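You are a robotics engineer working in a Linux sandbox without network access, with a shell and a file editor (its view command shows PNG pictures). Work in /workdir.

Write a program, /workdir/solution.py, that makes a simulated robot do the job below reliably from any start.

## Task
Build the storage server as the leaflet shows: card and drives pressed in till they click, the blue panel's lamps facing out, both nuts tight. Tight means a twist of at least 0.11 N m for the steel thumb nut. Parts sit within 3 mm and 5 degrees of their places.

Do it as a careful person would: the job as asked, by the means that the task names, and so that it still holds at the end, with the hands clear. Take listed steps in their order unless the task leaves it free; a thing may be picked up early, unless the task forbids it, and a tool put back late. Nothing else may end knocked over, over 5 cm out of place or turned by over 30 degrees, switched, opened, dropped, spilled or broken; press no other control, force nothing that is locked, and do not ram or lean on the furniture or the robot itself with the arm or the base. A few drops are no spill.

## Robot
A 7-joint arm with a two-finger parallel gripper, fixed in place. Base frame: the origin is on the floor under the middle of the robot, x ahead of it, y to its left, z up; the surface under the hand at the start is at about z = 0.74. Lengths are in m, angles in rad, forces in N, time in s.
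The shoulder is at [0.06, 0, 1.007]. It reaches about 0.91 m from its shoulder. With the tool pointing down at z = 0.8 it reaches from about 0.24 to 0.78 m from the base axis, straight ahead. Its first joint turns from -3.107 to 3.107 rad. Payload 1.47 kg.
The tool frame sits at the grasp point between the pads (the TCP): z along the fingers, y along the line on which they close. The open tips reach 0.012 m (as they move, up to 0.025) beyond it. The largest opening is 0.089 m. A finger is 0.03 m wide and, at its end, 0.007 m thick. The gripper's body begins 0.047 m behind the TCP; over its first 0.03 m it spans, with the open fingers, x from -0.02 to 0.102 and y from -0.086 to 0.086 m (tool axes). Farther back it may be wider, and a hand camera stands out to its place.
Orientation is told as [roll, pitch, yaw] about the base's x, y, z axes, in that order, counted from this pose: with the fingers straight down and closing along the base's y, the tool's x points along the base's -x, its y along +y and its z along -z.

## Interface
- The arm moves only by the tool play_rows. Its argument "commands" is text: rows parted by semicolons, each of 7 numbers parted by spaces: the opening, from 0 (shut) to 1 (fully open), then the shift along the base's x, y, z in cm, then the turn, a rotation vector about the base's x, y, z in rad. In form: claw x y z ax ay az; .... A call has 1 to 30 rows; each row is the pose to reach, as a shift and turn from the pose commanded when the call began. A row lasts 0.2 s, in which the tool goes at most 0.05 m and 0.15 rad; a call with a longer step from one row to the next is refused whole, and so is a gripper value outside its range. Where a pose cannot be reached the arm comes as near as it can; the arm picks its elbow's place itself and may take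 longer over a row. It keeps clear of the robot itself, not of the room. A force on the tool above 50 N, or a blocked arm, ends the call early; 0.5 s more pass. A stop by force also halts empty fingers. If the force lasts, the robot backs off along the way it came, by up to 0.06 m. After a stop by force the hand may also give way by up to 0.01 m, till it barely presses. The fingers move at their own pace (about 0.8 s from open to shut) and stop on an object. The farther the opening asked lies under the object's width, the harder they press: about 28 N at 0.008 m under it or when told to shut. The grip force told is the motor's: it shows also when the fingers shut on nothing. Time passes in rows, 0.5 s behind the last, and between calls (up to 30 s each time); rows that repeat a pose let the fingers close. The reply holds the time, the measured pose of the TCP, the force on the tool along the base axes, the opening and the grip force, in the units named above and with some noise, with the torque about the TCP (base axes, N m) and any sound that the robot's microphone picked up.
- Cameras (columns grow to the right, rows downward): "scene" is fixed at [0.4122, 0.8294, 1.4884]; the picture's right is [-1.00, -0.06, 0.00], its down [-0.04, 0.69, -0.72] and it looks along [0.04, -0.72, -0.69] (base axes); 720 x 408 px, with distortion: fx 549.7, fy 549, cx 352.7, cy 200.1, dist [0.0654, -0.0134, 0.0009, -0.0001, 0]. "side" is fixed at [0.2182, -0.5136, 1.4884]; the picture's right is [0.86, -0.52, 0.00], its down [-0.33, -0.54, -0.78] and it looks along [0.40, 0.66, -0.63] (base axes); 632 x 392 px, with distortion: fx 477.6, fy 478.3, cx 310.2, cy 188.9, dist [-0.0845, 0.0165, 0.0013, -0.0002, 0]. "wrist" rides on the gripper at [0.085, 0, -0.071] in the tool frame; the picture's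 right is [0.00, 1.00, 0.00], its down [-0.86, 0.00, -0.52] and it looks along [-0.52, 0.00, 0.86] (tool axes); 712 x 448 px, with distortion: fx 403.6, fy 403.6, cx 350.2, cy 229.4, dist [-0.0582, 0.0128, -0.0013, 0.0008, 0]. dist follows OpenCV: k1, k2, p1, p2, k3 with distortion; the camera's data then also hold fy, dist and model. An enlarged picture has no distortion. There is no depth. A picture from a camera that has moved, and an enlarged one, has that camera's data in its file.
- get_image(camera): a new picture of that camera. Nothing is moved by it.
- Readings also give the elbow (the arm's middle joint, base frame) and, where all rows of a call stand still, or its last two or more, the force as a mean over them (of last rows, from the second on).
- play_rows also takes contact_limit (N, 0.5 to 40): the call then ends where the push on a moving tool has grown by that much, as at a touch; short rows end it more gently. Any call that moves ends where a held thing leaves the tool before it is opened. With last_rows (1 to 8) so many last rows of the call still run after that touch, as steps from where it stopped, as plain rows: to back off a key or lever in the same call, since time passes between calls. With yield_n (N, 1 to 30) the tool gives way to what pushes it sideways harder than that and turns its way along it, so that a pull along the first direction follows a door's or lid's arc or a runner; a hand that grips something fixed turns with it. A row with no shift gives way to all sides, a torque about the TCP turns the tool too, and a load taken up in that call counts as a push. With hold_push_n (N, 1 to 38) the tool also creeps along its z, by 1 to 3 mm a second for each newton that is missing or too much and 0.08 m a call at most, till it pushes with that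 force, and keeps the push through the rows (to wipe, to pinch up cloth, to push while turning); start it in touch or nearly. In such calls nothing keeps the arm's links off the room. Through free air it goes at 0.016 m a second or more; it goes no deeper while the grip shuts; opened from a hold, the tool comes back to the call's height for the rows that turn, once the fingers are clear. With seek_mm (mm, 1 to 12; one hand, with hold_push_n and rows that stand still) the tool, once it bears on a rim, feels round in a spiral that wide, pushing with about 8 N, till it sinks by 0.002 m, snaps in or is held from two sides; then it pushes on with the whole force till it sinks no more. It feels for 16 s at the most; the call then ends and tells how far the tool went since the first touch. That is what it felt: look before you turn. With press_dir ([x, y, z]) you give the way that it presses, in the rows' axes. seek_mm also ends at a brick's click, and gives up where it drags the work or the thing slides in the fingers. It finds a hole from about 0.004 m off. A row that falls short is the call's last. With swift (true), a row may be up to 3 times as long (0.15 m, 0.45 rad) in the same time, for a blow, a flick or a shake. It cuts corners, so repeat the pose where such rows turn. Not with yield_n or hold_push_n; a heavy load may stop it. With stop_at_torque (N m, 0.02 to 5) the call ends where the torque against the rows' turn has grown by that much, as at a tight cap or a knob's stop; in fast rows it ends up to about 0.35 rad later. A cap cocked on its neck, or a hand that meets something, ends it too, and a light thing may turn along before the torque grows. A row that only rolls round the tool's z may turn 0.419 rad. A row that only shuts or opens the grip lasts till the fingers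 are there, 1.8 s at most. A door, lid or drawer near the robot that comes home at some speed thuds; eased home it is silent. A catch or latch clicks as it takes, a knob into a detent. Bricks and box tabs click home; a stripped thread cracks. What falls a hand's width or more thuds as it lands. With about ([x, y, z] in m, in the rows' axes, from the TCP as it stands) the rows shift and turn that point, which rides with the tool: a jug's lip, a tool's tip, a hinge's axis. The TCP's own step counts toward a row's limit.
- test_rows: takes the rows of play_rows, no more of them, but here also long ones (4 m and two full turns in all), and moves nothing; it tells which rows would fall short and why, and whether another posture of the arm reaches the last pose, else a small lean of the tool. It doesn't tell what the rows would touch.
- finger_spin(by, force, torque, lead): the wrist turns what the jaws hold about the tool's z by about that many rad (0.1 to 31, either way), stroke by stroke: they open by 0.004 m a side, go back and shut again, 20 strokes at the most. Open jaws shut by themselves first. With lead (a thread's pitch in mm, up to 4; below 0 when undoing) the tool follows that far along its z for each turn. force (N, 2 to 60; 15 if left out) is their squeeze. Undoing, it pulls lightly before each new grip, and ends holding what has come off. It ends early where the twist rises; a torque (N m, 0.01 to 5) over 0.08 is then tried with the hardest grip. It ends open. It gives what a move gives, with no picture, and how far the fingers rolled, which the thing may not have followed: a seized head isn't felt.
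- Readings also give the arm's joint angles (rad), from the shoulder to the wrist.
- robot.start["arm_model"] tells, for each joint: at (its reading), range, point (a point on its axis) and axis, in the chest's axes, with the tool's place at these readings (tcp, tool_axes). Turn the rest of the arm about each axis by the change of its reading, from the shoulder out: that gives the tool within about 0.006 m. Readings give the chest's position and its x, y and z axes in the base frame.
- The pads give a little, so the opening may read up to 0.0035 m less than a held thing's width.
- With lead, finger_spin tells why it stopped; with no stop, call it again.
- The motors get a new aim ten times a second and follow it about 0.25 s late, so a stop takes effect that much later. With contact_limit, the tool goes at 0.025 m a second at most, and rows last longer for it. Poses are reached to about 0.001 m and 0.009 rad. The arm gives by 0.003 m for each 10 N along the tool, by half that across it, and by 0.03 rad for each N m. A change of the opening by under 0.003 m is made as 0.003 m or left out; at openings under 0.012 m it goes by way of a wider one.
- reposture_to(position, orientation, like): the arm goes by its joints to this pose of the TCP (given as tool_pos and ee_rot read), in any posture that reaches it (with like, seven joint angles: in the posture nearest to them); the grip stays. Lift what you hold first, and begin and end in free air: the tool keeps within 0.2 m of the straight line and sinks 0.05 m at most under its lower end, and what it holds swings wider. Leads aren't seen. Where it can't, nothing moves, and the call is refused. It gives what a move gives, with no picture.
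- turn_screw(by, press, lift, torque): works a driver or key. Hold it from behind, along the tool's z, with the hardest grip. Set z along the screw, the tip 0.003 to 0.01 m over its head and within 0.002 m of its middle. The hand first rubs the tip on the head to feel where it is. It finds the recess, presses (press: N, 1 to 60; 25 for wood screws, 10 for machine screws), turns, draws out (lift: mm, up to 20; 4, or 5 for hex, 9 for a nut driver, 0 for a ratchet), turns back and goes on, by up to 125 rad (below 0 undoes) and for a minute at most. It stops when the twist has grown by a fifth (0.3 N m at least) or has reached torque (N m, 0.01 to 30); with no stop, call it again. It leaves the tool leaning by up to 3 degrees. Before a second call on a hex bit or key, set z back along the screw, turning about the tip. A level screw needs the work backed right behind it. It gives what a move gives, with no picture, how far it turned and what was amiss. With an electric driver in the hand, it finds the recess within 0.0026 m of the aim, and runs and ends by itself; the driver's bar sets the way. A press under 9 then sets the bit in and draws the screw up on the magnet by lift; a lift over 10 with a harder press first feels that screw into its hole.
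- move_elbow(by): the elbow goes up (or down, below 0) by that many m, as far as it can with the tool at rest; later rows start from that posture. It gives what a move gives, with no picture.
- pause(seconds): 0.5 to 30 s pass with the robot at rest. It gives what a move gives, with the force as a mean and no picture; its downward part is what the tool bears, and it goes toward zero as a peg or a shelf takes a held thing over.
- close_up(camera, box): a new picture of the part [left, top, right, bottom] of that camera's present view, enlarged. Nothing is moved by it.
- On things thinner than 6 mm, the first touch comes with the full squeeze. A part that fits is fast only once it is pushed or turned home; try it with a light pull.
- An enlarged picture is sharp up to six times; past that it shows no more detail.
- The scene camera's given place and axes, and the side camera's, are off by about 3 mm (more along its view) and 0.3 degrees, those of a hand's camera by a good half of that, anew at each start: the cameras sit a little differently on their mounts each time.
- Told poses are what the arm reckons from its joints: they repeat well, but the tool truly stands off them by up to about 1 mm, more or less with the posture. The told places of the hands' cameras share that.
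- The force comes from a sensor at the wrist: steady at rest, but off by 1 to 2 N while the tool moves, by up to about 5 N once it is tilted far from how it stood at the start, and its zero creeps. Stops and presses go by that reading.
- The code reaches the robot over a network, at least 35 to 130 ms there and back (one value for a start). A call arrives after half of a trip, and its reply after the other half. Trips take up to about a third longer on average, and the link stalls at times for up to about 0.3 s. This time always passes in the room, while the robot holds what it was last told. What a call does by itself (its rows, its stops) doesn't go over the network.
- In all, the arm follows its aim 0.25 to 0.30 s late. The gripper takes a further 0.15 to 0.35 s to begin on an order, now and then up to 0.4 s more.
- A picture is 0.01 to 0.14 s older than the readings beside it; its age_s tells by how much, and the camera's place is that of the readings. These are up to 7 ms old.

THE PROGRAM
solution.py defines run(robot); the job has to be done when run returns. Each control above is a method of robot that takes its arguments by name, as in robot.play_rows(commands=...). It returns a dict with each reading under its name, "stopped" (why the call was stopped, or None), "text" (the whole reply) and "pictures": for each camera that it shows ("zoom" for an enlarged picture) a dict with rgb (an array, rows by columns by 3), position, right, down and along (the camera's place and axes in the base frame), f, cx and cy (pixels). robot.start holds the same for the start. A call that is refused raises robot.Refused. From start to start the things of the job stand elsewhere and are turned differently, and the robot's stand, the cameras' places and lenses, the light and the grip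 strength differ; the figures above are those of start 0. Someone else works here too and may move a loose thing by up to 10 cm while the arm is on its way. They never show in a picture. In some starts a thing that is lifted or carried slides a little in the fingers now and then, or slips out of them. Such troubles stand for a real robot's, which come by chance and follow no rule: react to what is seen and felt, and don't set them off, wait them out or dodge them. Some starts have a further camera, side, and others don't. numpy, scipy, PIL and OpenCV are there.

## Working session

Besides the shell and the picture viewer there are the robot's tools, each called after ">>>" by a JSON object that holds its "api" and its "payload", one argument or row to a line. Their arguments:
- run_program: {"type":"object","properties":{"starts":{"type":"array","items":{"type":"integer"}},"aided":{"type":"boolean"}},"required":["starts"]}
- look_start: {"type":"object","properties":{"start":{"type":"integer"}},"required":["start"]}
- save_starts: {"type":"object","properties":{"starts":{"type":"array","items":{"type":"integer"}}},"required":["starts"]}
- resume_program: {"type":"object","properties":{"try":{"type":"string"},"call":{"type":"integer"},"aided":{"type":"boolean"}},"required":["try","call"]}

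Start 0 reads:
clock: 0.0
tool_pos: [0.3942, 0.0054, 1.0981]
ee_rot: [0.0, 0.0, 0.004]
force: [0.0, 0.0, 0.0]
moment: [0.0, 0.0, 0.0]
width: 0.0889
grasp_force: 0.2
joint angles: [1.33, -0.876, -0.784, 2.072, -0.583, 1.742, -2.494]
elbow: [0.0479, -0.204, 1.2231]
chest position: [-0.0, 0.0001, 1.0069]
chest axes: [[1.0, 0.0004, 0.0], [-0.0004, 1.0, 0.0], [0.0, 0.0, 1.0]]
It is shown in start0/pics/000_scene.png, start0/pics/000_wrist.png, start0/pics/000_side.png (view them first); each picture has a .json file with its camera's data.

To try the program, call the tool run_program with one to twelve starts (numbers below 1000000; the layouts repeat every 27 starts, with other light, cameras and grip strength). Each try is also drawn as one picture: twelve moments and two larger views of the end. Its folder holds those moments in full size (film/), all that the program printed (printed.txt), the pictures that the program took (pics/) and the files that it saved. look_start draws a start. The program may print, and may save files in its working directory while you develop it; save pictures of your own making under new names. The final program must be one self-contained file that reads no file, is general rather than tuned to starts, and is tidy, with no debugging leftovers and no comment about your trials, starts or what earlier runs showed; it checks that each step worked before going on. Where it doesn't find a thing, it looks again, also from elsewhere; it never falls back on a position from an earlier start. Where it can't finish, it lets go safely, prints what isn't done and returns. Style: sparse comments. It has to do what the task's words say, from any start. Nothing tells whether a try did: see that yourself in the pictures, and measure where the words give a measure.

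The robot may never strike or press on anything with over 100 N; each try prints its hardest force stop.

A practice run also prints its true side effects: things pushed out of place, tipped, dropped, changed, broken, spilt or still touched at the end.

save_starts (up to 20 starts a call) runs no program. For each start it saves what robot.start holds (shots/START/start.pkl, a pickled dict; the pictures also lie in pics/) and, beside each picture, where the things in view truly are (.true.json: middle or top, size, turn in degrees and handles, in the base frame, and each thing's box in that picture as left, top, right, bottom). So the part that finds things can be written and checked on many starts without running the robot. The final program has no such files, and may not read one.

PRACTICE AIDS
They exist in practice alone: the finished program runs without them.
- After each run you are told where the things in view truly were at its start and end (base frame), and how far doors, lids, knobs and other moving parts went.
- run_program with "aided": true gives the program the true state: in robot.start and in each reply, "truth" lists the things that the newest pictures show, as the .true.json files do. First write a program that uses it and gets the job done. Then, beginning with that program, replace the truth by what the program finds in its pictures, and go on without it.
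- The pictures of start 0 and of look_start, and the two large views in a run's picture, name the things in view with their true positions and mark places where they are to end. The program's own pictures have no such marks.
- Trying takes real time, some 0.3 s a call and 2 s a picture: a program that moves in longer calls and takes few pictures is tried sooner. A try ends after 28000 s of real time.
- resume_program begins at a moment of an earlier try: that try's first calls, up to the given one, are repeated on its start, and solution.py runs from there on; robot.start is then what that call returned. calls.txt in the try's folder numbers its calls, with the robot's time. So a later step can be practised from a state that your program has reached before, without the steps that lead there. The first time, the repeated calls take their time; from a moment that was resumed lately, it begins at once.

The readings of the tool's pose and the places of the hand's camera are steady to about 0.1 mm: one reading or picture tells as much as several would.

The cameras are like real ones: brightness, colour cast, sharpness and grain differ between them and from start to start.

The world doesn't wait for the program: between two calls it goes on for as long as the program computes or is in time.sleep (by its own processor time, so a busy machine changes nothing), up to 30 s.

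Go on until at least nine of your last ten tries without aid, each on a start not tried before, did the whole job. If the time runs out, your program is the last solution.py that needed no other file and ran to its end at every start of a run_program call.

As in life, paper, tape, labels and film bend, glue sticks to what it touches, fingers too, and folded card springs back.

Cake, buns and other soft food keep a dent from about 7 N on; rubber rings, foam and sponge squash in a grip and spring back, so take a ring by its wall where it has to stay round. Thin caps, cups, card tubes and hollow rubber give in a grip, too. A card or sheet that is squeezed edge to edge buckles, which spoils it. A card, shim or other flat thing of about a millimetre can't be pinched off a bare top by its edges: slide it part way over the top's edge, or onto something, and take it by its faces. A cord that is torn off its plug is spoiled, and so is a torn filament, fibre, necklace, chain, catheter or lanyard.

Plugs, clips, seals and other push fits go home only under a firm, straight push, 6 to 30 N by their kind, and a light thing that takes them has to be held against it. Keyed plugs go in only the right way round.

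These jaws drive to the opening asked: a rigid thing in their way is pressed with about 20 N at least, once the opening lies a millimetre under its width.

```bash
cd /workdir; ls -laR . | head -50; for f in start0/pics/*.json; do echo $f; cat $f; echo; done; nproc; free -g; python3 -V
```

```text
.:
total 16
drwxr-xr-x  4 agent agent 4096 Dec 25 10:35 .
drwxr-xr-x 22 root  root  4096 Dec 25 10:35 ..
drwxr-xr-x  2 agent agent 4096 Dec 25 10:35 pics
drwxr-xr-x  3 agent agent 4096 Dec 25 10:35 start0

./pics:
total 8
drwxr-xr-x 2 agent agent 4096 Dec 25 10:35 .
drwxr-xr-x 4 agent agent 4096 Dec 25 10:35 ..

./start0:
total 12
drwxr-xr-x 3 agent agent 4096 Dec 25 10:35 .
drwxr-xr-x 4 agent agent 4096 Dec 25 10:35 ..
drwxr-xr-x 2 agent agent 4096 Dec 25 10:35 pics

./start0/pics:
total 1352
drwxr-xr-x 2 agent agent   4096 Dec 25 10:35 .
drwxr-xr-x 3 agent agent   4096 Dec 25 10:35 ..
-rw-r--r-- 1 agent agent    276 Jan  1  1970 000_scene.json
-rw-r--r-- 1 agent agent 526216 Jan  1  1970 000_scene.png
-rw-r--r-- 1 agent agent    277 Jan  1  1970 000_side.json
-rw-r--r-- 1 agent agent 431816 Jan  1  1970 000_side.png
-rw-r--r-- 1 agent agent    273 Jan  1  1970 000_wrist.json
-rw-r--r-- 1 agent agent 398908 Jan  1  1970 000_wrist.png
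start0/pics/000_scene.json
{"position": [0.4122, 0.8294, 1.4884], "right": [-0.9982, -0.0607, 0.0], "down": [-0.0419, 0.6887, -0.7238], "along": [0.0439, -0.7225, -0.69], "f": 549.7, "cx": 352.7, "cy": 200.1, "fy": 549.0, "dist": [0.0654, -0.0134, 0.0009, -0.0001, 0], "model": "radial", "age_s": 0.019}
start0/pics/000_side.json
{"position": [0.2182, -0.5136, 1.4884], "right": [0.8568, -0.5156, 0.0], "down": [-0.3252, -0.5404, -0.776], "along": [0.4001, 0.6649, -0.6307], "f": 477.6, "cx": 310.2, "cy": 188.9, "fy": 478.3, "dist": [-0.0845, 0.0165, 0.0013, -0.0002, 0], "model": "radial", "age_s": 0.021}
start0/pics/000_wrist.json
{"position": [0.3094, 0.005, 1.1688], "right": [-0.0039, 1.0, 0.0006], "down": [0.8568, 0.0031, 0.5157], "along": [0.5157, 0.0026, -0.8568], "f": 403.6, "cx": 350.2, "cy": 229.4, "fy": 403.6, "dist": [-0.0582, 0.0128, -0.0013, 0.0008, 0], "model": "radial", "age_s": 0.016}
2
               total        used        free      shared  buff/cache   available
Mem:               3           0           3           0           0           3
Swap:              0           0           0
Python 3.13.15
```

View /workdir/start0/pics/000_scene.png

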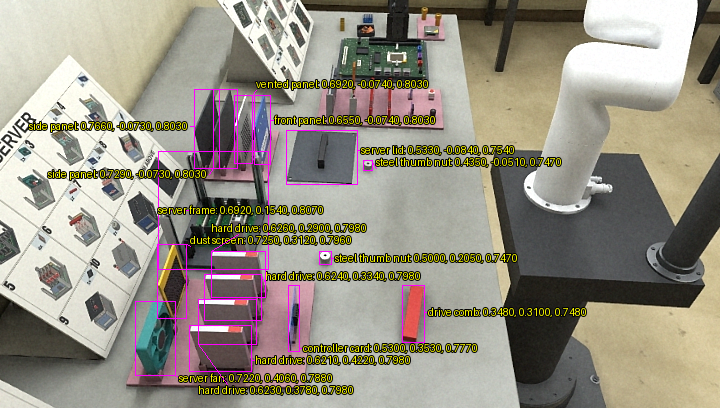

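View /workdir/start0/pics/000_wrist.png

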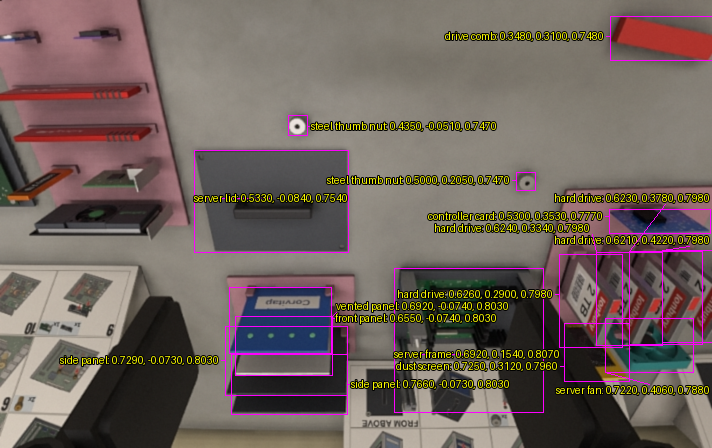

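View /workdir/start0/pics/000_side.png

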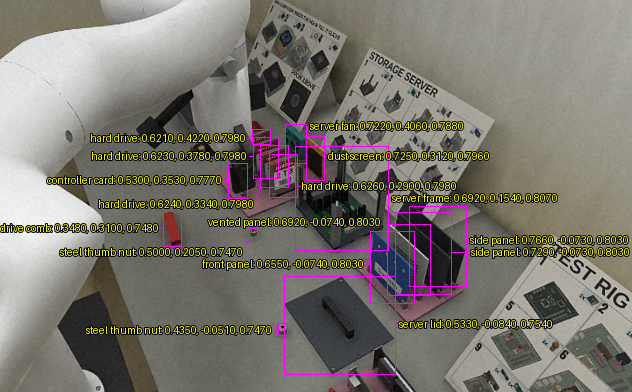

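>>> {"api": "save_starts", "payload": {
  "starts": [0,1,2,3,4,5,6,7,8,9,10,11,12,13,14,15,16,17,18,19]
}}

```text
shots/0: start.pkl, pics/000_scene.true.json, pics/000_wrist.true.json, pics/000_side.true.json
shots/1: start.pkl, pics/000_scene.true.json, pics/000_wrist.true.json, pics/000_side.true.json
shots/2: start.pkl, pics/000_scene.true.json, pics/000_wrist.true.json, pics/000_side.true.json
shots/3: start.pkl, pics/000_scene.true.json, pics/000_wrist.true.json, pics/000_side.true.json
shots/4: start.pkl, pics/000_scene.true.json, pics/000_wrist.true.json, pics/000_side.true.json
shots/5: start.pkl, pics/000_scene.true.json, pics/000_wrist.true.json, pics/000_side.true.json
shots/6: start.pkl, pics/000_scene.true.json, pics/000_wrist.true.json, pics/000_side.true.json
shots/7: start.pkl, pics/000_scene.true.json, pics/000_wrist.true.json, pics/000_side.true.json
shots/8: start.pkl, pics/000_scene.true.json, pics/000_wrist.true.json, pics/000_side.true.json
shots/9: start.pkl, pics/000_scene.true.json, pics/000_wrist.true.json, pics/000_side.true.json
shots/10: start.pkl, pics/000_scene.true.json, pics/000_wrist.true.json, pics/000_side.true.json
shots/11: start.pkl, pics/000_scene.true.json, pics/000_wrist.true.json, pics/000_side.true.json
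shots/12: start.pkl, pics/000_scene.true.json, pics/000_wrist.true.json, pics/000_side.true.json
shots/13: start.pkl, pics/000_scene.true.json, pics/000_wrist.true.json, pics/000_side.true.json
shots/14: start.pkl, pics/000_scene.true.json, pics/000_wrist.true.json, pics/000_side.true.json
shots/15: start.pkl, pics/000_scene.true.json, pics/000_wrist.true.json, pics/000_side.true.json
shots/16: start.pkl, pics/000_scene.true.json, pics/000_wrist.true.json, pics/000_side.true.json
shots/17: start.pkl, pics/000_scene.true.json, pics/000_wrist.true.json, pics/000_side.true.json
shots/18: start.pkl, pics/000_scene.true.json, pics/000_wrist.true.json, pics/000_side.true.json
shots/19: start.pkl, pics/000_scene.true.json, pics/000_wrist.true.json, pics/000_side.true.json
```

```bash
cd /workdir; ls -R shots | head -40; cat shots/0/pics/*scene.true.json
```

```text
shots:
0
1
10
11
12
13
14
15
16
17
18
19
2
3
4
5
6
7
8
9

shots/0:
pics
start.pkl

shots/0/pics:
000_scene.json
000_scene.png
000_scene.true.json
000_side.json
000_side.png
000_side.true.json
000_wrist.json
000_wrist.png
000_wrist.true.json

shots/1:
pics
start.pkl
{"time_s": 0.0, "things": [{"name": "server frame", "centre": [0.692, 0.154, 0.807], "size": [0.134, 0.17, 0.135], "yaw": 0.0, "tilt": 0, "foot_top_z": [0.74, 0.875], "box": [158, 151, 268, 269]}, {"name": "server fan", "centre": [0.722, 0.406, 0.788], "size": [0.08, 0.015, 0.08], "yaw": -88.0, "tilt": 0, "foot_top_z": [0.748, 0.828], "box": [135, 301, 175, 375]}, {"name": "dust screen", "centre": [0.725, 0.312, 0.796], "size": [0.08, 0.003, 0.096], "yaw": -88.0, "tilt": 0, "foot_top_z": [0.748, 0.844], "box": [157, 244, 186, 318]}, {"name": "drive comb", "centre": [0.348, 0.31, 0.748], "size": [0.1, 0.022, 0.015], "yaw": -98.0, "tilt": 0, "foot_top_z":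 [0.74, 0.755], "box": [402, 285, 424, 342]}, {"name": "front panel", "centre": [0.655, -0.074, 0.803], "size": [0.109, 0.003, 0.111], "yaw": -89.0, "tilt": 0, "foot_top_z": [0.748, 0.859], "box": [254, 95, 270, 164]}, {"name": "vented panel", "centre": [0.692, -0.074, 0.803], "size": [0.109, 0.003, 0.111], "yaw": -89.0, "tilt": 0, "foot_top_z": [0.748, 0.859], "box": [234, 95, 252, 163]}, {"name": "side panel", "centre": [0.729, -0.073, 0.803], "size": [0.145, 0.003, 0.111], "yaw": -89.0, "tilt": 0, "foot_top_z": [0.748, 0.859], "box": [213, 89, 237, 168]}, {"name": "side panel", "centre": [0.766, -0.073, 0.803], "size": [0.145, 0.003, 0.111], "yaw": -89.0, "tilt": 0, "foot_top_z": [0.748, 0.859], "box": [194, 89, 219, 168]}, {"name": "server lid", "centre": [0.533, -0.084, 0.754], "size": [0.134, 0.17, 0.028], "yaw": 0.0, "tilt": 0, "foot_top_z": [0.74, 0.768], "box": [286, 130, 357, 184]}, {"name": "hard drive", "centre": [0.621, 0.422, 0.798], "size": [0.009, 0.07, 0.1], "yaw": -88.0, "tilt": 0, "foot_top_z": [0.748, 0.848], "box": [189, 325, 251, 371]}, {"name": "hard drive", "centre": [0.623, 0.378, 0.798], "size": [0.009, 0.07, 0.1], "yaw": -88.0, "tilt": 0, "foot_top_z": [0.748, 0.848], "box": [198, 299, 256, 344]}, {"name": "hard drive", "centre": [0.624, 0.334, 0.798], "size": [0.009, 0.07, 0.1], "yaw": -88.0, "tilt": 0, "foot_top_z": [0.748, 0.848], "box": [204, 274, 261, 320]}, {"name": "hard drive", "centre": [0.626, 0.29, 0.798], "size": [0.009, 0.07, 0.1], "yaw": -88.0, "tilt": 0, "foot_top_z": [0.748, 0.848], "box": [211, 251, 265, 297]}, {"name": "controller card", "centre": [0.53, 0.353, 0.777], "size": [0.084, 0.008, 0.058], "yaw": -88.0, "tilt": 2, "foot_top_z": [0.748, 0.806], "box": [288, 285, 299, 351]}, {"name": "steel thumb nut", "centre": [0.435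, -0.051, 0.747], "size": [0.018, 0.018, 0.014], "yaw": 114.0, "tilt": 0, "foot_top_z": [0.74, 0.754], "box": [363, 160, 372, 170]}, {"name": "steel thumb nut", "centre": [0.5, 0.205, 0.747], "size": [0.018, 0.018, 0.014], "yaw": -40.0, "tilt": 0, "foot_top_z": [0.74, 0.754], "box": [319, 251, 331, 264]}]}
```

```bash
cd /workdir; mkdir -p w; cat > w/mont.py <<'E'
import sys, cv2, numpy as np
def mont(files, cols, out, scale=1.0, labels=None):
    ims=[cv2.imread(f) if isinstance(f,str) else f for f in files]
    ims=[cv2.resize(i,None,fx=scale,fy=scale,interpolation=cv2.INTER_AREA if scale<1 else cv2.INTER_CUBIC) for i in ims]
    h=max(i.shape[0] for i in ims); w=max(i.shape[1] for i in ims)
    rows=(len(ims)+cols-1)//cols
    M=np.zeros((rows*h,cols*w,3),np.uint8)
    for k,i in enumerate(ims):
        r,c=divmod(k,cols); M[r*h:r*h+i.shape[0],c*w:c*w+i.shape[1]]=i
        if labels: cv2.putText(M,str(labels[k]),(c*w+4,r*h+18),0,0.6,(0,255,255),2)
    cv2.imwrite(out,M)
if __name__=='__main__':
    mont(sys.argv[4:],int(sys.argv[2]),sys.argv[1],float(sys.argv[3]),[f.split('/')[-1][:-4] for f in sys.argv[4:]])
E
python3 - <<'E'
import sys; sys.path.insert(0,'w')
from mont import mont
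mont([f'shots/{i}/pics/000_scene.png' for i in range(9)],3,'w/m1.png',0.85,list(range(9)))
import pickle
s=pickle.load(open('shots/0/start.pkl','rb'))
for k,v in s.items():
    if k!='pictures': print(k,v)
print({k:{a:(b if a!='rgb' else b.shape) for a,b in v.items()} for k,v in s['pictures'].items()})
E
```

```text
stopped None
text clock: 0.0
tool_pos: [0.3942, 0.0054, 1.0981]
ee_rot: [0.0, 0.0, 0.004]
force: [0.0, 0.0, 0.0]
moment: [0.0, 0.0, 0.0]
width: 0.0889
grasp_force: 0.2
joint angles: [1.33, -0.876, -0.784, 2.072, -0.583, 1.742, -2.494]
elbow: [0.0479, -0.204, 1.2231]
chest position: [-0.0, 0.0001, 1.0069]
chest axes: [[1.0, 0.0004, 0.0], [-0.0004, 1.0, 0.0], [0.0, 0.0, 1.0]]
clock 0.0
tool_pos [0.3942, 0.0054, 1.0981]
ee_rot [0.0, 0.0, 0.004]
force [0.0, 0.0, 0.0]
moment [0.0, 0.0, 0.0]
width 0.0889
grasp_force 0.2
joint angles [1.33, -0.876, -0.784, 2.072, -0.583, 1.742, -2.494]
elbow [0.0479, -0.204, 1.2231]
chest position [-0.0, 0.0001, 1.0069]
chest axes [[1.0, 0.0004, 0.0], [-0.0004, 1.0, 0.0], [0.0, 0.0, 1.0]]
arm_model {'at': [1.32994, -0.87581, -0.78418, 2.07136, -0.58294, 1.74184, -2.49408], 'range': [[-3.05433, 3.05433], [-2.02458, 2.05949], [-3.05433, 3.05433], [-0.05236, 3.15905], [-3.05433, 3.05433], [-1.65806, 3.10669], [-3.05433, 3.05433]], 'point': [[0.06, 0.0, 0.0], [0.06, 0.0, 0.0], [0.0063, -0.2186, 0.1876], [0.048, -0.2043, 0.2162], [0.3338, -0.0406, 0.3381], [0.3338, -0.0406, 0.3381], [0.3943, 0.0054, 0.241]], 'axis': [[0.0, 0.0, 1.0], [-0.9712, 0.2385, 0.0], [-0.1832, -0.7459, 0.6403], [-0.5797, 0.608, 0.5425], [0.7845, 0.5965, 0.1698], [-0.6052, 0.796, -0.0001], [-0.0003, -0.0003, -1.0]], 'slides': [False, False, False, False, False, False, False], 'tcp': [0.3942, 0.0053, 0.0912], 'tool_axes': [[-1.0, -0.0026, 0.0003], [-0.0026, 1.0, -0.0003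], [-0.0003, -0.0003, -1.0]]}
{'scene': {'position': array([0.4122, 0.8294, 1.4884]), 'right': array([-0.9982, -0.0607,  0.    ]), 'down': array([-0.0419,  0.6887, -0.7238]), 'along': array([ 0.0439, -0.7225, -0.69  ]), 'f': 549.7, 'cx': 352.7, 'cy': 200.1, 'fy': 549.0, 'dist': array([ 0.0654, -0.0134,  0.0009, -0.0001,  0.    ]), 'model': 'radial', 'age_s': 0.019, 'rgb': (408, 720, 3)}, 'wrist': {'position': array([0.3094, 0.005 , 1.1688]), 'right': array([-3.9e-03,  1.0e+00,  6.0e-04]), 'down': array([0.8568, 0.0031, 0.5157]), 'along': array([ 0.5157,  0.0026, -0.8568]), 'f': 403.6, 'cx': 350.2, 'cy': 229.4, 'fy': 403.6, 'dist': array([-0.0582,  0.0128, -0.0013,  0.0008,  0.    ]), 'model': 'radial', 'age_s': 0.016, 'rgb': (448, 712, 3)}, 'side': {'position': array([ 0.2182, -0.5136,  1.4884]), 'right': array([ 0.8568, -0.5156,  0.    ]), 'down': array([-0.3252, -0.5404, -0.776 ]), 'along': array([ 0.4001,  0.6649, -0.6307]), 'f': 477.6, 'cx': 310.2, 'cy': 188.9, 'fy': 478.3, 'dist': array([-0.0845,  0.0165,  0.0013, -0.0002,  0.    ]), 'model': 'radial', 'age_s': 0.021, 'rgb': (392, 632, 3)}}
```

View /workdir/w/m1.png

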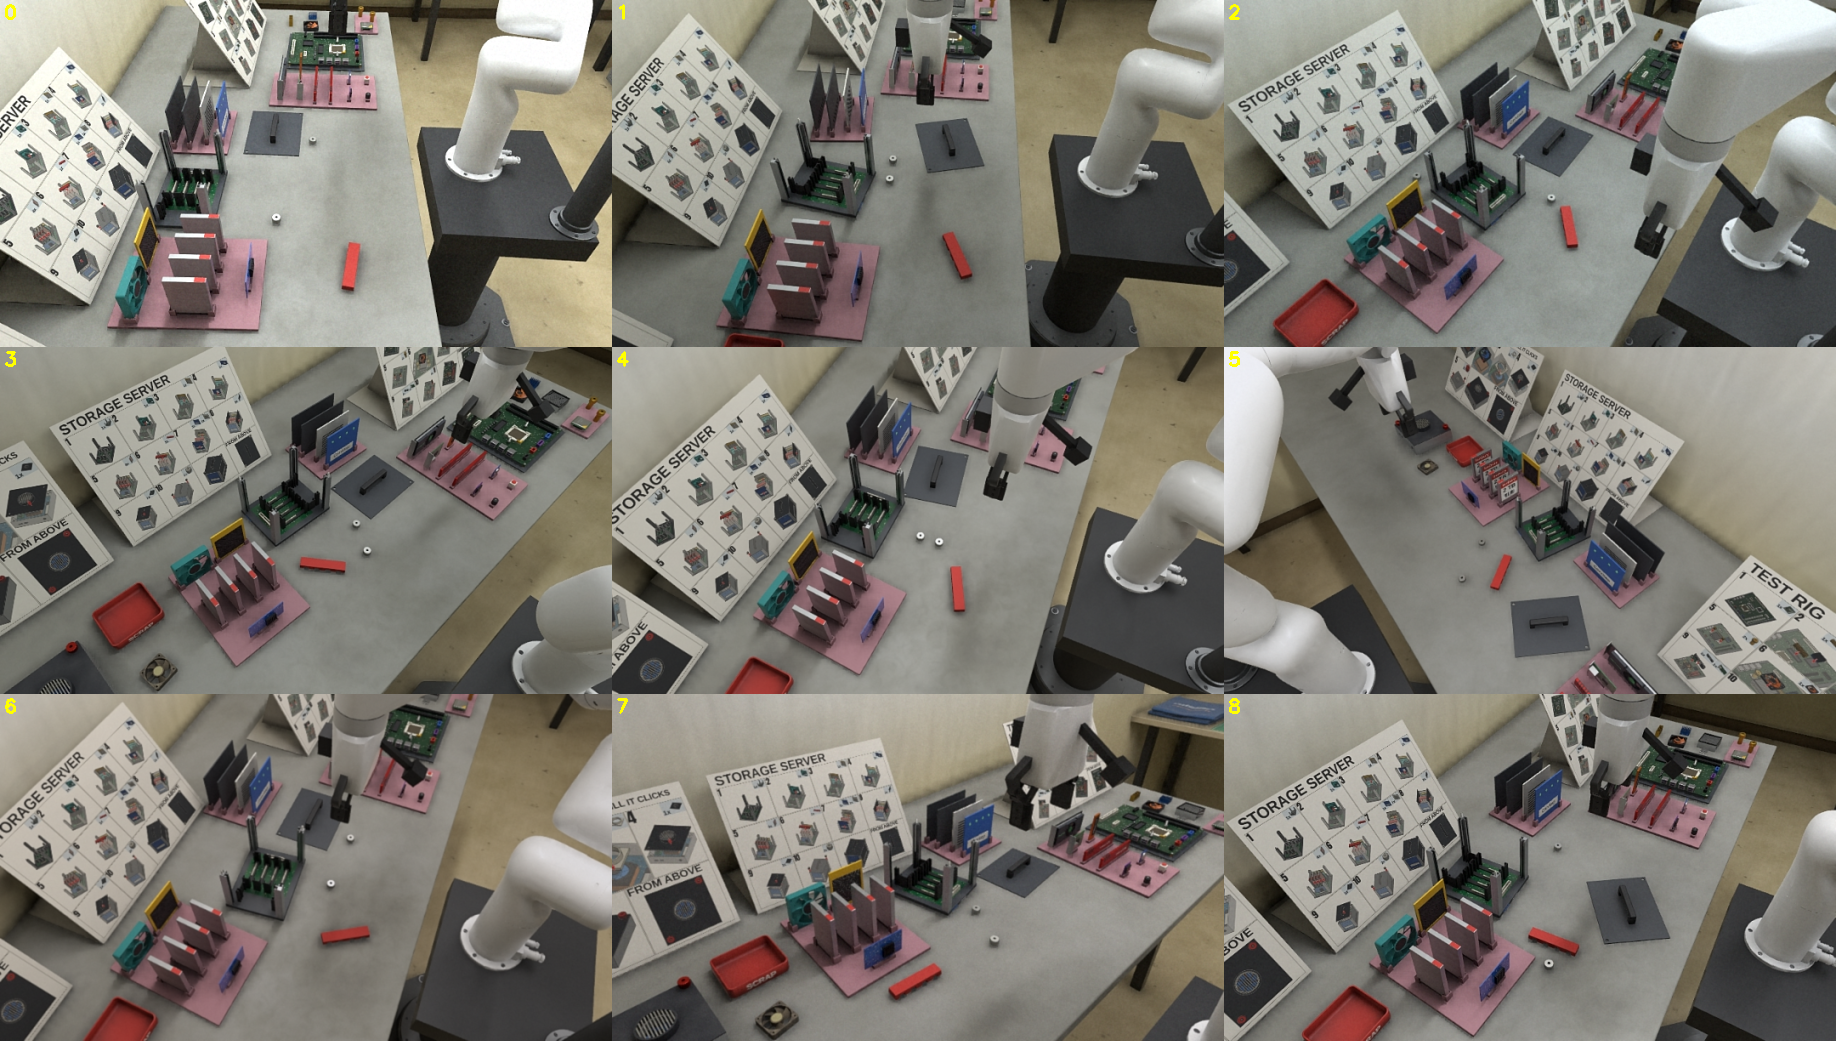

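>>> {"api": "save_starts", "payload": {
  "starts": [20,21,22,23,24,25,26]
}}

```text
shots/20: start.pkl, pics/000_scene.true.json, pics/000_wrist.true.json, pics/000_side.true.json
shots/21: start.pkl, pics/000_scene.true.json, pics/000_wrist.true.json, pics/000_side.true.json
shots/22: start.pkl, pics/000_scene.true.json, pics/000_wrist.true.json, pics/000_side.true.json
shots/23: start.pkl, pics/000_scene.true.json, pics/000_wrist.true.json, pics/000_side.true.json
shots/24: start.pkl, pics/000_scene.true.json, pics/000_wrist.true.json, pics/000_side.true.json
shots/25: start.pkl, pics/000_scene.true.json, pics/000_wrist.true.json, pics/000_side.true.json
shots/26: start.pkl, pics/000_scene.true.json, pics/000_wrist.true.json, pics/000_side.true.json
```

```bash
cd /workdir; python3 - <<'E'
import json,glob,pickle
for i in range(27):
    T={}
    for f in glob.glob(f'shots/{i}/pics/*.true.json'):
        for t in json.load(open(f))['things']:
            T[(t['name'],tuple(t['centre']))]=t
    s=pickle.load(open(f'shots/{i}/start.pkl','rb'))
    print('==',i,s['tool_pos'],s['ee_rot'],s['joint angles'],s['chest position'],list(s['pictures']))
    print('   '+'; '.join(f"{t['name'].split()[-1] if 'panel' not in t['name'] else t['name'][:4]} {t['centre'][0]:.3f} {t['centre'][1]:.3f} {t['yaw']:.0f}"+(f" z{t['foot_top_z'][0]}" if 'frame' in t['name'] else '') for k,t in sorted(T.items())))
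E
```

```text
== 0 [0.3942, 0.0054, 1.0981] [0.0, 0.0, 0.004] [1.33, -0.876, -0.784, 2.072, -0.583, 1.742, -2.494] [-0.0, 0.0001, 1.0069] ['scene', 'wrist', 'side']
   card 0.530 0.353 -88; comb 0.348 0.310 -98; screen 0.725 0.312 -88; fron 0.655 -0.074 -89; drive 0.621 0.422 -88; drive 0.623 0.378 -88; drive 0.624 0.334 -88; drive 0.626 0.290 -88; fan 0.722 0.406 -88; frame 0.692 0.154 0 z0.74; lid 0.533 -0.084 0; side 0.729 -0.073 -89; side 0.766 -0.073 -89; nut 0.435 -0.051 114; nut 0.500 0.205 -40; vent 0.692 -0.074 -89
== 1 [0.4605, 0.0409, 0.9982] [-0.001, 0.001, 0.0] [1.136, -0.415, -0.901, 2.19, -0.342, 1.241, -2.747] [0.0, -0.0, 1.0068] ['scene', 'wrist', 'side']
   card 0.554 0.338 -90; comb 0.382 0.248 114; screen 0.748 0.290 -90; fron 0.632 -0.137 -84; drive 0.648 0.271 -90; drive 0.648 0.315 -90; drive 0.648 0.359 -90; drive 0.648 0.403 -90; fan 0.748 0.384 -90; frame 0.668 0.099 -99 z0.74; lid 0.417 -0.068 -164; side 0.706 -0.130 -84; side 0.742 -0.126 -84; nut 0.540 0.068 173; nut 0.541 0.005 72; vent 0.669 -0.133 -84
== 2 [0.1945, 0.3057, 1.0516] [0.0, 0.0, 0.0] [1.143, -0.496, 0.01, 2.264, 0.005, 1.374, -1.991] [0.0002, 0.0001, 1.007] ['scene', 'wrist', 'side']
   card 0.479 0.413 -93; comb 0.388 0.181 -50; screen 0.671 0.358 -93; fron 0.660 -0.016 -90; drive 0.570 0.343 -93; drive 0.572 0.387 -93; drive 0.574 0.431 -93; drive 0.576 0.475 -93; fan 0.675 0.452 -93; frame 0.605 0.212 -96 z0.74; lid 0.548 -0.018 1; side 0.734 -0.016 -90; side 0.771 -0.016 -90; nut 0.458 0.138 114; nut 0.748 0.256 129; vent 0.697 -0.016 -90
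== 3 [0.4285, -0.1749, 1.023] [0.0, 0.0, 0.0] [-0.756, -0.246, 0.281, 2.126, 0.072, 1.253, 2.635] [-0.0, -0.0001, 1.0071] ['scene', 'wrist', 'side']
   card 0.490 0.319 -94; comb 0.514 0.137 -141; screen 0.680 0.260 -94; fron 0.706 -0.127 -93; drive 0.579 0.248 -94; drive 0.582 0.291 -94; drive 0.584 0.335 -94; drive 0.587 0.379 -94; fan 0.686 0.354 -94; frame 0.685 0.091 177 z0.74; lid 0.591 -0.125 0; side 0.780 -0.131 -93; side 0.817 -0.133 -93; nut 0.469 0.040 -147; nut 0.536 0.000 -69; vent 0.743 -0.129 -93
== 4 [0.364, 0.1444, 1.0843] [0.0, 0.0, 0.0] [1.203, -0.59, -0.546, 2.147, -0.293, 1.517, -2.391] [-0.0001, 0.0001, 1.007] ['scene', 'wrist', 'side']
   card 0.513 0.351 -94; comb 0.390 0.207 115; screen 0.703 0.290 -94; fron 0.662 -0.113 -90; drive 0.601 0.279 -94; drive 0.605 0.323 -94; drive 0.608 0.366 -94; drive 0.611 0.410 -94; fan 0.710 0.384 -94; frame 0.652 0.127 -1 z0.74; lid 0.549 -0.069 9; side 0.736 -0.112 -90; side 0.773 -0.112 -90; nut 0.468 0.117 -27; nut 0.513 0.119 101; vent 0.699 -0.112 -90
== 5 [0.4166, 0.2685, 1.0975] [0.0, 0.0, -0.002] [0.639, -0.105, 0.005, 1.784, 0.0, 1.463, -2.496] [-0.0001, 0.0001, 1.0068] ['scene', 'wrist', 'side']
   card 0.543 0.257 -90; comb 0.474 0.007 33; screen 0.737 0.211 -90; fron 0.659 -0.167 -92; drive 0.637 0.236 -90; drive 0.637 0.280 -90; drive 0.637 0.324 -90; drive 0.638 0.192 -90; fan 0.737 0.305 -90; frame 0.665 0.024 -100 z0.74; lid 0.479 -0.175 57; side 0.733 -0.169 -92; side 0.770 -0.170 -92; nut 0.384 0.053 -17; nut 0.487 0.116 -96; vent 0.696 -0.168 -92
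== 6 [0.3908, 0.021, 1.0692] [0.0, 0.0, 0.002] [1.274, -0.855, -0.78, 2.176, -0.562, 1.637, -2.487] [0.0002, -0.0001, 1.0071] ['scene', 'wrist', 'side']
   card 0.513 0.276 -94; comb 0.343 0.107 33; screen 0.704 0.217 -94; fron 0.662 -0.165 -90; drive 0.603 0.204 -94; drive 0.606 0.248 -94; drive 0.608 0.292 -94; drive 0.611 0.336 -94; fan 0.710 0.311 -94; frame 0.551 0.048 6 z0.74; lid 0.526 -0.174 0; side 0.736 -0.165 -90; side 0.773 -0.165 -90; nut 0.415 0.000 -131; nut 0.418 -0.141 0; vent 0.699 -0.165 -90
== 7 [0.376, 0.1092, 1.0728] [0.002, 0.0, 0.0] [1.208, -0.649, -0.625, 2.182, -0.361, 1.515, -2.433] [0.0, 0.0, 1.007] ['scene', 'wrist', 'side']
   card 0.548 0.269 -92; comb 0.478 0.257 84; screen 0.740 0.215 -92; fron 0.705 -0.165 -89; drive 0.639 0.200 -92; drive 0.641 0.244 -92; drive 0.643 0.287 -92; drive 0.645 0.331 -92; fan 0.744 0.309 -92; frame 0.667 0.038 -76 z0.74; lid 0.577 -0.171 6; side 0.779 -0.163 -89; side 0.816 -0.162 -89; nut 0.452 0.072 -147; nut 0.540 0.025 -170; vent 0.742 -0.164 -89
== 8 [0.4116, 0.0951, 1.0381] [0.0, -0.002, 0.002] [1.51, -0.766, -0.901, 2.182, -0.578, 1.508, -2.332] [-0.0001, -0.0, 1.0068] ['scene', 'wrist', 'side']
   card 0.479 0.367 -94; comb 0.438 0.225 -175; screen 0.669 0.307 -94; fron 0.639 -0.117 -97; drive 0.568 0.295 -94; drive 0.571 0.338 -94; drive 0.574 0.382 -94; drive 0.577 0.426 -94; fan 0.675 0.401 -94; frame 0.651 0.166 -87 z0.74; lid 0.349 0.066 -143; side 0.712 -0.127 -97; side 0.749 -0.132 -97; nut 0.420 0.277 -29; nut 0.560 -0.025 -89; vent 0.676 -0.122 -97
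== 9 [0.4162, -0.1078, 1.0932] [0.0, -0.002, 0.0] [-1.665, -0.773, 0.897, 1.993, 0.583, 1.676, 2.276] [0.0001, -0.0, 1.0068] ['scene', 'wrist', 'side']
   card 0.490 0.281 -94; comb 0.430 0.100 -85; screen 0.680 0.221 -94; fron 0.662 -0.165 -90; drive 0.579 0.209 -94; drive 0.582 0.252 -94; drive 0.585 0.296 -94; drive 0.588 0.340 -94; fan 0.686 0.315 -94; frame 0.669 0.049 -98 z0.74; lid 0.458 -0.142 85; side 0.736 -0.165 -90; side 0.773 -0.165 -90; nut 0.409 0.265 148; nut 0.583 -0.135 43; vent 0.699 -0.165 -90
== 10 [-0.0323, -0.4716, 1.0224] [0.0, 0.0, 0.0] [-1.766, 0.007, 0.003, 1.873, 0.0, 1.262, 1.377] [-0.0001, -0.0001, 1.0071] ['scene', 'wrist', 'side']
   card 0.398 -0.487 -179; comb 0.151 -0.282 -49; screen 0.353 -0.682 -179; fron -0.015 -0.612 180; drive 0.333 -0.582 -179; drive 0.377 -0.581 -179; drive 0.421 -0.581 -179; drive 0.465 -0.580 -179; fan 0.447 -0.681 -179; frame 0.208 -0.564 171 z0.74; lid -0.008 -0.417 -25; side -0.015 -0.723 180; side -0.015 -0.686 -180; nut 0.010 -0.567 7; nut 0.100 -0.640 -41; vent -0.015 -0.649 180
== 11 [0.4147, -0.1087, 1.076] [-0.002, -0.004, 0.002] [-1.702, -0.838, 0.915, 2.046, 0.635, 1.665, 2.227] [0.0, -0.0001, 1.0071] ['scene', 'wrist', 'side']
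   card 0.480 0.325 -76; comb 0.416 0.020 112; screen 0.679 0.325 -76; fron 0.662 -0.065 -90; drive 0.555 0.411 -76; drive 0.566 0.368 -76; drive 0.576 0.325 -76; drive 0.587 0.283 -76; fan 0.657 0.416 -76; frame 0.628 0.126 -100 z0.74; lid 0.550 -0.065 0; side 0.736 -0.065 -90; side 0.773 -0.065 -90; nut 0.501 0.144 97; nut 0.759 0.142 159; vent 0.699 -0.065 -90
== 12 [0.4261, -0.1808, 1.0157] [0.0, 0.0, 0.002] [-0.771, -0.243, 0.284, 2.143, 0.072, 1.232, 2.62] [0.0002, -0.0001, 1.0072] ['scene', 'wrist', 'side']
   card 0.552 0.238 -90; comb 0.624 -0.047 -174; screen 0.746 0.192 -90; fron 0.679 -0.231 -85; drive 0.646 0.172 -90; drive 0.646 0.216 -90; drive 0.646 0.260 -90; drive 0.646 0.304 -90; fan 0.746 0.286 -90; frame 0.741 0.057 90 z0.74; lid 0.485 -0.134 2; side 0.753 -0.224 -85; side 0.790 -0.221 -85; nut 0.598 0.109 -118; nut 0.629 0.028 -121; vent 0.716 -0.228 -85
== 13 [0.2376, 0.3666, 0.9965] [0.0, 0.0, 0.0] [1.138, -0.225, -0.017, 2.194, -0.003, 1.175, -2.019] [-0.0001, 0.0001, 1.0071] ['scene', 'wrist', 'side']
   card 0.526 0.349 -88; comb 0.426 0.183 -168; screen 0.722 0.309 -88; fron 0.650 -0.069 -91; drive 0.618 0.418 -88; drive 0.619 0.375 -88; drive 0.621 0.331 -88; drive 0.622 0.287 -88; fan 0.718 0.403 -88; frame 0.665 0.135 59 z0.74; lid 0.538 -0.075 2; side 0.724 -0.070 -91; side 0.761 -0.070 -91; nut 0.408 0.252 99; nut 0.419 0.073 -123; vent 0.687 -0.070 -91
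== 14 [0.3829, 0.0812, 1.0838] [0.0, 0.0, 0.0] [1.169, -0.667, -0.639, 2.149, -0.377, 1.557, -2.496] [-0.0, -0.0, 1.007] ['scene', 'wrist', 'side']
   card 0.538 0.350 -88; comb 0.380 0.239 -81; screen 0.734 0.311 -88; fron 0.640 -0.076 -94; drive 0.629 0.420 -88; drive 0.631 0.376 -88; drive 0.633 0.332 -88; drive 0.635 0.288 -88; fan 0.730 0.405 -88; frame 0.664 0.158 -86 z0.74; lid 0.512 -0.088 179; side 0.713 -0.082 -94; side 0.750 -0.084 -94; nut 0.559 0.057 -85; nut 0.916 -0.060 158; vent 0.677 -0.079 -94
== 15 [0.4048, 0.1358, 1.0436] [0.0, 0.0, 0.0] [1.381, -0.571, -0.785, 2.168, -0.396, 1.414, -2.395] [-0.0, -0.0, 1.0069] ['scene', 'wrist', 'side']
   card 0.537 0.371 -89; comb 0.355 0.104 -49; screen 0.732 0.327 -89; fron 0.624 -0.068 -95; drive 0.630 0.438 -89; drive 0.631 0.350 -89; drive 0.631 0.394 -89; drive 0.632 0.306 -89; fan 0.730 0.421 -89; frame 0.598 0.158 -95 z0.74; lid 0.435 -0.066 95; side 0.698 -0.074 -95; side 0.735 -0.078 -95; nut 0.448 0.045 -62; nut 0.710 0.054 58; vent 0.661 -0.071 -95
== 16 [0.23, 0.3432, 1.0791] [-0.002, 0.002, 0.002] [1.101, -0.321, 0.007, 2.046, 0.003, 1.421, -2.035] [-0.0, -0.0001, 1.0069] ['scene', 'wrist', 'side']
   card 0.511 0.335 -82; comb 0.342 0.161 142; screen 0.710 0.315 -82; fron 0.654 -0.099 -91; drive 0.595 0.413 -82; drive 0.601 0.370 -82; drive 0.607 0.326 -82; drive 0.613 0.283 -82; fan 0.697 0.408 -82; frame 0.598 0.134 1 z0.74; lid 0.450 -0.073 -172; side 0.728 -0.100 -91; side 0.765 -0.101 -91; nut 0.437 0.253 48; nut 0.447 0.308 -61; vent 0.691 -0.100 -91
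== 17 [0.4427, -0.0716, 1.0364] [0.0, 0.0, 0.0] [1.288, -0.867, -1.025, 2.094, -0.709, 1.592, -2.688] [0.0001, -0.0002, 1.007] ['scene', 'wrist', 'side']
   card 0.441 0.429 -90; comb 0.387 0.182 -112; screen 0.635 0.383 -90; fron 0.593 -0.001 -86; drive 0.534 0.407 -90; drive 0.534 0.451 -90; drive 0.534 0.495 -90; drive 0.535 0.363 -90; fan 0.634 0.477 -90; frame 0.661 0.209 94 z0.74; lid 0.415 -0.047 98; side 0.667 0.005 -86; side 0.704 0.008 -86; nut 0.514 0.206 28; nut 0.543 0.307 95; vent 0.630 0.002 -86
== 18 [0.2459, 0.3142, 1.0368] [0.0, 0.0, -0.003] [0.99, -0.387, 0.04, 2.222, 0.016, 1.306, -2.117] [0.0, -0.0001, 1.007] ['scene', 'wrist', 'side']
   card 0.525 0.352 -91; comb 0.446 0.141 33; screen 0.717 0.302 -91; fron 0.662 -0.065 -90; drive 0.617 0.285 -91; drive 0.618 0.329 -91; drive 0.619 0.373 -91; drive 0.620 0.417 -91; fan 0.719 0.396 -91; frame 0.619 0.157 -83 z0.74; lid 0.477 -0.051 130; side 0.736 -0.065 -90; side 0.773 -0.065 -90; nut 0.430 0.219 -163; nut 0.458 0.310 87; vent 0.699 -0.065 -90
== 19 [0.3918, 0.0047, 1.0455] [0.0, 0.0, 0.0] [1.431, -1.056, -0.857, 2.218, -0.73, 1.73, -2.367] [-0.0001, 0.0, 1.007] ['scene', 'wrist', 'side']
   card 0.491 0.421 -87; comb 0.388 0.200 -140; screen 0.687 0.385 -87; fron 0.654 -0.025 -88; drive 0.581 0.492 -87; drive 0.583 0.448 -87; drive 0.586 0.404 -87; drive 0.588 0.360 -87; fan 0.682 0.478 -87; frame 0.602 0.190 -101 z0.74; lid 0.430 -0.043 89; side 0.728 -0.022 -88; side 0.765 -0.020 -88; nut 0.434 0.378 28; nut 0.555 0.002 -159; vent 0.691 -0.023 -88
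== 20 [0.27, -0.2776, 1.0751] [0.0, 0.0, 0.0] [-0.909, -0.442, -0.01, 2.155, -0.005, 1.428, 2.224] [-0.0, 0.0001, 1.0072] ['scene', 'wrist', 'side']
   card 0.404 -0.488 -176; comb 0.314 -0.356 154; screen 0.372 -0.684 -176; fron -0.015 -0.612 -180; drive 0.345 -0.586 -176; drive 0.389 -0.583 -176; drive 0.433 -0.579 -176; drive 0.477 -0.576 -176; fan 0.466 -0.677 -176; frame 0.209 -0.576 173 z0.74; lid 0.013 -0.468 -96; side -0.015 -0.723 -180; side -0.015 -0.686 -180; nut 0.099 -0.627 -145; nut 0.135 -0.406 -170; vent -0.015 -0.649 -180
== 21 [0.287, 0.3823, 1.0728] [0.0, 0.0, 0.0] [1.026, -0.117, 0.009, 1.868, 0.002, 1.393, -2.108] [-0.0, 0.0, 1.0071] ['scene', 'wrist', 'side']
   card 0.518 0.281 -81; comb 0.480 0.060 8; screen 0.717 0.264 -81; fron 0.702 -0.126 -90; drive 0.601 0.361 -81; drive 0.608 0.317 -81; drive 0.614 0.274 -81; drive 0.621 0.230 -81; fan 0.703 0.357 -81; frame 0.705 0.087 -83 z0.74; lid 0.584 -0.101 6; side 0.776 -0.126 -90; side 0.813 -0.126 -90; nut 0.528 0.107 -86; nut 0.573 0.044 61; vent 0.739 -0.126 -90
== 22 [0.1628, -0.3202, 1.0561] [0.0, 0.0, 0.0] [-1.225, -0.487, -0.028, 2.246, -0.012, 1.384, 1.894] [-0.0, 0.0001, 1.007] ['scene', 'wrist', 'side']
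   card 0.400 -0.464 -176; comb 0.107 -0.541 -92; screen 0.368 -0.660 -176; fron -0.015 -0.612 -180; drive 0.341 -0.562 -176; drive 0.385 -0.559 -176; drive 0.429 -0.556 -176; drive 0.473 -0.552 -176; fan 0.461 -0.653 -176; frame 0.217 -0.586 1 z0.74; lid -0.027 -0.474 84; side -0.015 -0.723 -180; side -0.015 -0.686 -180; nut 0.198 -0.459 133; nut 0.218 -0.349 15; vent -0.015 -0.649 -180
== 23 [0.5325, -0.0373, 1.0406] [0.0, 0.0, 0.002] [-1.908, -0.85, 1.285, 1.787, 0.806, 1.637, 2.454] [-0.0002, 0.0001, 1.0069] ['scene', 'wrist', 'side']
   card 0.504 0.352 -88; comb 0.533 0.210 16; screen 0.699 0.312 -88; fron 0.623 -0.096 -89; drive 0.595 0.421 -88; drive 0.596 0.377 -88; drive 0.598 0.333 -88; drive 0.600 0.289 -88; fan 0.696 0.406 -88; frame 0.688 0.137 -3 z0.74; lid 0.377 -0.035 -86; side 0.697 -0.094 -89; side 0.734 -0.093 -89; nut 0.473 0.098 31; nut 0.564 0.063 106; vent 0.660 -0.095 -89
== 24 [0.4205, -0.159, 1.0276] [0.002, -0.004, 0.0] [-0.731, -0.298, 0.276, 2.161, 0.087, 1.267, 2.648] [-0.0001, 0.0001, 1.0069] ['scene', 'wrist', 'side']
   card 0.559 0.300 -89; comb 0.562 0.132 1; screen 0.753 0.256 -89; fron 0.681 -0.118 -97; drive 0.652 0.324 -89; drive 0.652 0.368 -89; drive 0.653 0.280 -89; drive 0.654 0.236 -89; fan 0.752 0.350 -89; frame 0.709 0.093 -2 z0.74; lid 0.500 -0.078 70; side 0.754 -0.127 -97; side 0.791 -0.131 -97; nut 0.471 0.089 -40; nut 0.559 0.057 151; vent 0.717 -0.122 -97
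== 25 [-0.1569, -0.4937, 0.9991] [0.0, 0.0, 0.0] [-1.972, 0.216, -0.014, 1.681, 0.003, 1.246, 1.154] [-0.0002, -0.0002, 1.0071] ['scene', 'wrist', 'side']
   card 0.414 -0.469 -178; comb 0.399 -0.371 49; screen 0.372 -0.664 -178; fron -0.015 -0.612 180; drive 0.350 -0.564 -178; drive 0.394 -0.563 -178; drive 0.438 -0.562 -178; drive 0.482 -0.561 -178; fan 0.466 -0.661 -178; frame 0.214 -0.595 180 z0.74; lid -0.035 -0.456 -89; side -0.015 -0.723 180; side -0.015 -0.686 -180; nut 0.082 -0.322 173; nut 0.103 -0.506 141; vent -0.015 -0.649 180
== 26 [0.45, -0.2749, 1.0175] [0.0, 0.0, 0.001] [-0.565, -0.002, -0.049, 1.897, 0.0, 1.246, 2.525] [-0.0001, 0.0001, 1.007] ['scene', 'wrist', 'side']
   card 0.467 -0.445 175; comb 0.183 -0.309 22; screen 0.404 -0.634 175; fron 0.052 -0.604 179; drive 0.393 -0.532 175; drive 0.437 -0.536 175; drive 0.481 -0.540 175; drive 0.525 -0.544 175; fan 0.497 -0.642 175; frame 0.245 -0.628 86 z0.74; lid 0.036 -0.449 -86; side 0.050 -0.715 179; side 0.051 -0.678 179; nut 0.126 -0.553 -11; nut 0.272 -0.468 -124; vent 0.051 -0.641 179
```

```bash
cd /workdir; cat > w/base.py <<'E'
import numpy as np, cv2, json, pickle
from scipy.spatial.transform import Rotation as Rot
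R0=np.diag([-1.,1,-1])
def rz(a): return Rot.from_euler('z',a).as_matrix()
def pose_of(r):
    return np.array(r['tool_pos'],float), Rot.from_euler('xyz',r['ee_rot']).as_matrix()@R0
def ori(yaw=0,pitch=0,roll=0):
    return Rot.from_euler('xyz',[roll,pitch,yaw]).as_matrix()@R0
class Arm:
    def __init__(s,robot):
        s.r=robot; s.last=robot.start; s.p,s.R=pose_of(robot.start); s.g=min(1,robot.start['width']/0.089)
    def go(s,p=None,R=None,g=None,step=0.045,turn=0.14,hold=0,**kw):
        p=s.p if p is None else np.array(p,float); R=s.R if R is None else R; g=s.g if g is None else g
        while True:
            d=p-s.p; w=Rot.from_matrix(R@s.R.T).as_rotvec()
            n=max(1,int(np.ceil(max(np.linalg.norm(d)/step,np.linalg.norm(w)/turn))))
            m=min(n,30-hold)
            fr=[k/n for k in range(1,m+1)]+([1]*hold if m==n else [])
            rows=';'.join('%.4f '%g+' '.join('%.4f'%v for v in d*f*100)+' '+' '.join('%.5f'%v for v in w*f) for f in fr)
            s.last=s.r.play_rows(commands=rows,**kw); s.g=g
            if s.last['stopped']:
                s.p,s.R=pose_of(s.last); return s.last
            s.p=s.p+d*m/n; s.R=Rot.from_rotvec(w*m/n).as_matrix()@s.R
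            if m==n: return s.last
E
cat w/base.py > solution.py; cat >> solution.py <<'E'
def run(robot):
    a=Arm(robot)
    r=a.go([0.60,0.2,1.02],ori(0,-0.55))
    print(r['text']); print(r.keys(), r['pictures'].keys())
    r=robot.get_image(camera='wrist'); print(r['text'])
    for y in range(0,3):
        for x in range(0,3):
            r=robot.close_up(camera='wrist',box=[120+x*150,y*110,120+x*150+200,y*110+140])
    print(r['text']); print({k:v for k,v in r['pictures']['zoom'].items() if k!='rgb'}, r['pictures']['zoom']['rgb'].shape)
E
```

```text
(no output)
```

>>> {"api": "run_program", "payload": {
  "starts": [0]
}}

```text
start 0: the program ran to its end; ended at 4 s after 11 calls; force stops 0; side effects: none; picture: runs/003_start0/film.png
truly, at the start (base frame, m): server frame middle [0.692, 0.154, 0.807], turned 0.0 degrees; server fan middle [0.722, 0.406, 0.788], turned -88.0 degrees; dust screen middle [0.725, 0.312, 0.796], turned -88.0 degrees; drive comb middle [0.348, 0.31, 0.748], turned -98.0 degrees; front panel middle [0.655, -0.074, 0.803], turned -89.0 degrees; vented panel middle [0.692, -0.074, 0.803], turned -89.0 degrees; side panel middle [0.729, -0.073, 0.803], turned -89.0 degrees; side panel middle [0.766, -0.073, 0.803], turned -89.0 degrees; server lid middle [0.533, -0.084, 0.754], turned 0.0 degrees; hard drive middle [0.621, 0.422, 0.798], turned -88.0 degrees; hard drive middle [0.623, 0.378, 0.798], turned -88.0 degrees; hard drive middle [0.624, 0.334, 0.798], turned -88.0 degrees; hard drive middle [0.626, 0.29, 0.798], turned -88.0 degrees; controller card middle [0.53, 0.353, 0.777], turned -88.0 degrees; steel thumb nut middle [0.435, -0.051, 0.747], turned 114.0 degrees; steel thumb nut middle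 [0.5, 0.205, 0.747], turned -40.0 degrees
truly, at the end (base frame, m): server frame middle [0.692, 0.154, 0.807], turned 0.0 degrees; server fan middle [0.722, 0.406, 0.788], turned -88.0 degrees; dust screen middle [0.725, 0.312, 0.796], turned -88.0 degrees; drive comb middle [0.348, 0.31, 0.748], turned -98.0 degrees; front panel middle [0.655, -0.074, 0.803], turned -89.0 degrees; vented panel middle [0.692, -0.074, 0.803], turned -89.0 degrees; side panel middle [0.729, -0.073, 0.803], turned -89.0 degrees; side panel middle [0.766, -0.073, 0.803], turned -89.0 degrees; server lid middle [0.533, -0.084, 0.754], turned 0.0 degrees; hard drive middle [0.621, 0.422, 0.798], turned -88.0 degrees; hard drive middle [0.623, 0.378, 0.798], turned -88.0 degrees; hard drive middle [0.624, 0.334, 0.798], turned -88.0 degrees; hard drive middle [0.626, 0.29, 0.798], turned -88.0 degrees; controller card middle [0.53, 0.353, 0.777], turned -88.0 degrees; steel thumb nut middle [0.435, -0.051, 0.747], turned 114.0 degrees; steel thumb nut middle [0.5, 0.205, 0.747], turned -40.0 degrees
clock: 2.9
tool_pos: [0.6001, 0.1992, 1.0204]
ee_rot: [-0.002, -0.55, -0.002]
force: [0.2, -0.2, -0.2]
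moment: [0.02, 0.02, 0.02]
width: 0.0889
grasp_force: 0.0
joint angles: [2.073, -0.265, -1.578, 2.037, -0.782, 0.723, -2.208]
elbow: [0.1429, -0.0419, 1.2901]
joints allow a turn about the tool's z of: [5.411, -1.047]
chest position: [-0.0, 0.0001, 1.0069]
chest axes: [[1.0, 0.0, 0.0], [0.0, 1.0, 0.0], [0.0, 0.0, 1.0]]
dict_keys(['stopped', 'text', 'clock', 'tool_pos', 'ee_rot', 'force', 'moment', 'width', 'grasp_force', 'joint angles', 'elbow', "joints allow a turn about the tool's z of", 'chest position', 'chest axes', 'pictures']) dict_keys([])
taken
3.11 times; it has an f, cx and cy of its own
{'position': array([0.4907, 0.1994, 1.0359]), 'right': array([ 1.9e-03,  1.0e+00, -9.0e-04]), 'down': array([ 4.612e-01, -1.000e-04,  8.873e-01]), 'along': array([ 0.8873, -0.0021, -0.4612]), 'f': 1255.9, 'cx': -185.2, 'cy': 29.1, 'age_s': 0.041} (449, 712, 3)
```

```bash
cd /workdir; ls -R runs/003_start0; cat runs/003_start0/calls.txt | cut -c1-200
```

```text
runs/003_start0:
calls.txt
film
film.png
pics
printed.txt
solution.py

runs/003_start0/film:
00_0s.png
01_0s.png
02_0s.png
03_0s.png
04_0s.png
05_0s.png
06_4s.png
07_4s.png
08_4s.png
09_4s.png
10_4s.png
11_4s.png

runs/003_start0/pics:
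000_scene.json
000_scene.png
000_side.json
000_side.png
000_wrist.json
000_wrist.png
002_wrist.json
002_wrist.png
003_zoom.json
003_zoom.png
004_zoom.json
004_zoom.png
005_zoom.json
005_zoom.png
006_zoom.json
006_zoom.png
007_zoom.json
007_zoom.png
008_zoom.json
008_zoom.png
009_zoom.json
009_zoom.png
010_zoom.json
010_zoom.png
011_zoom.json
011_zoom.png
1 2.9 s play_rows
2 3.1 s get_image
3 3.2 s close_up
4 3.3 s close_up
5 3.4 s close_up
6 3.4 s close_up
7 3.5 s close_up
8 3.6 s close_up
9 3.7 s close_up
10 3.7 s close_up
11 3.8 s close_up
```

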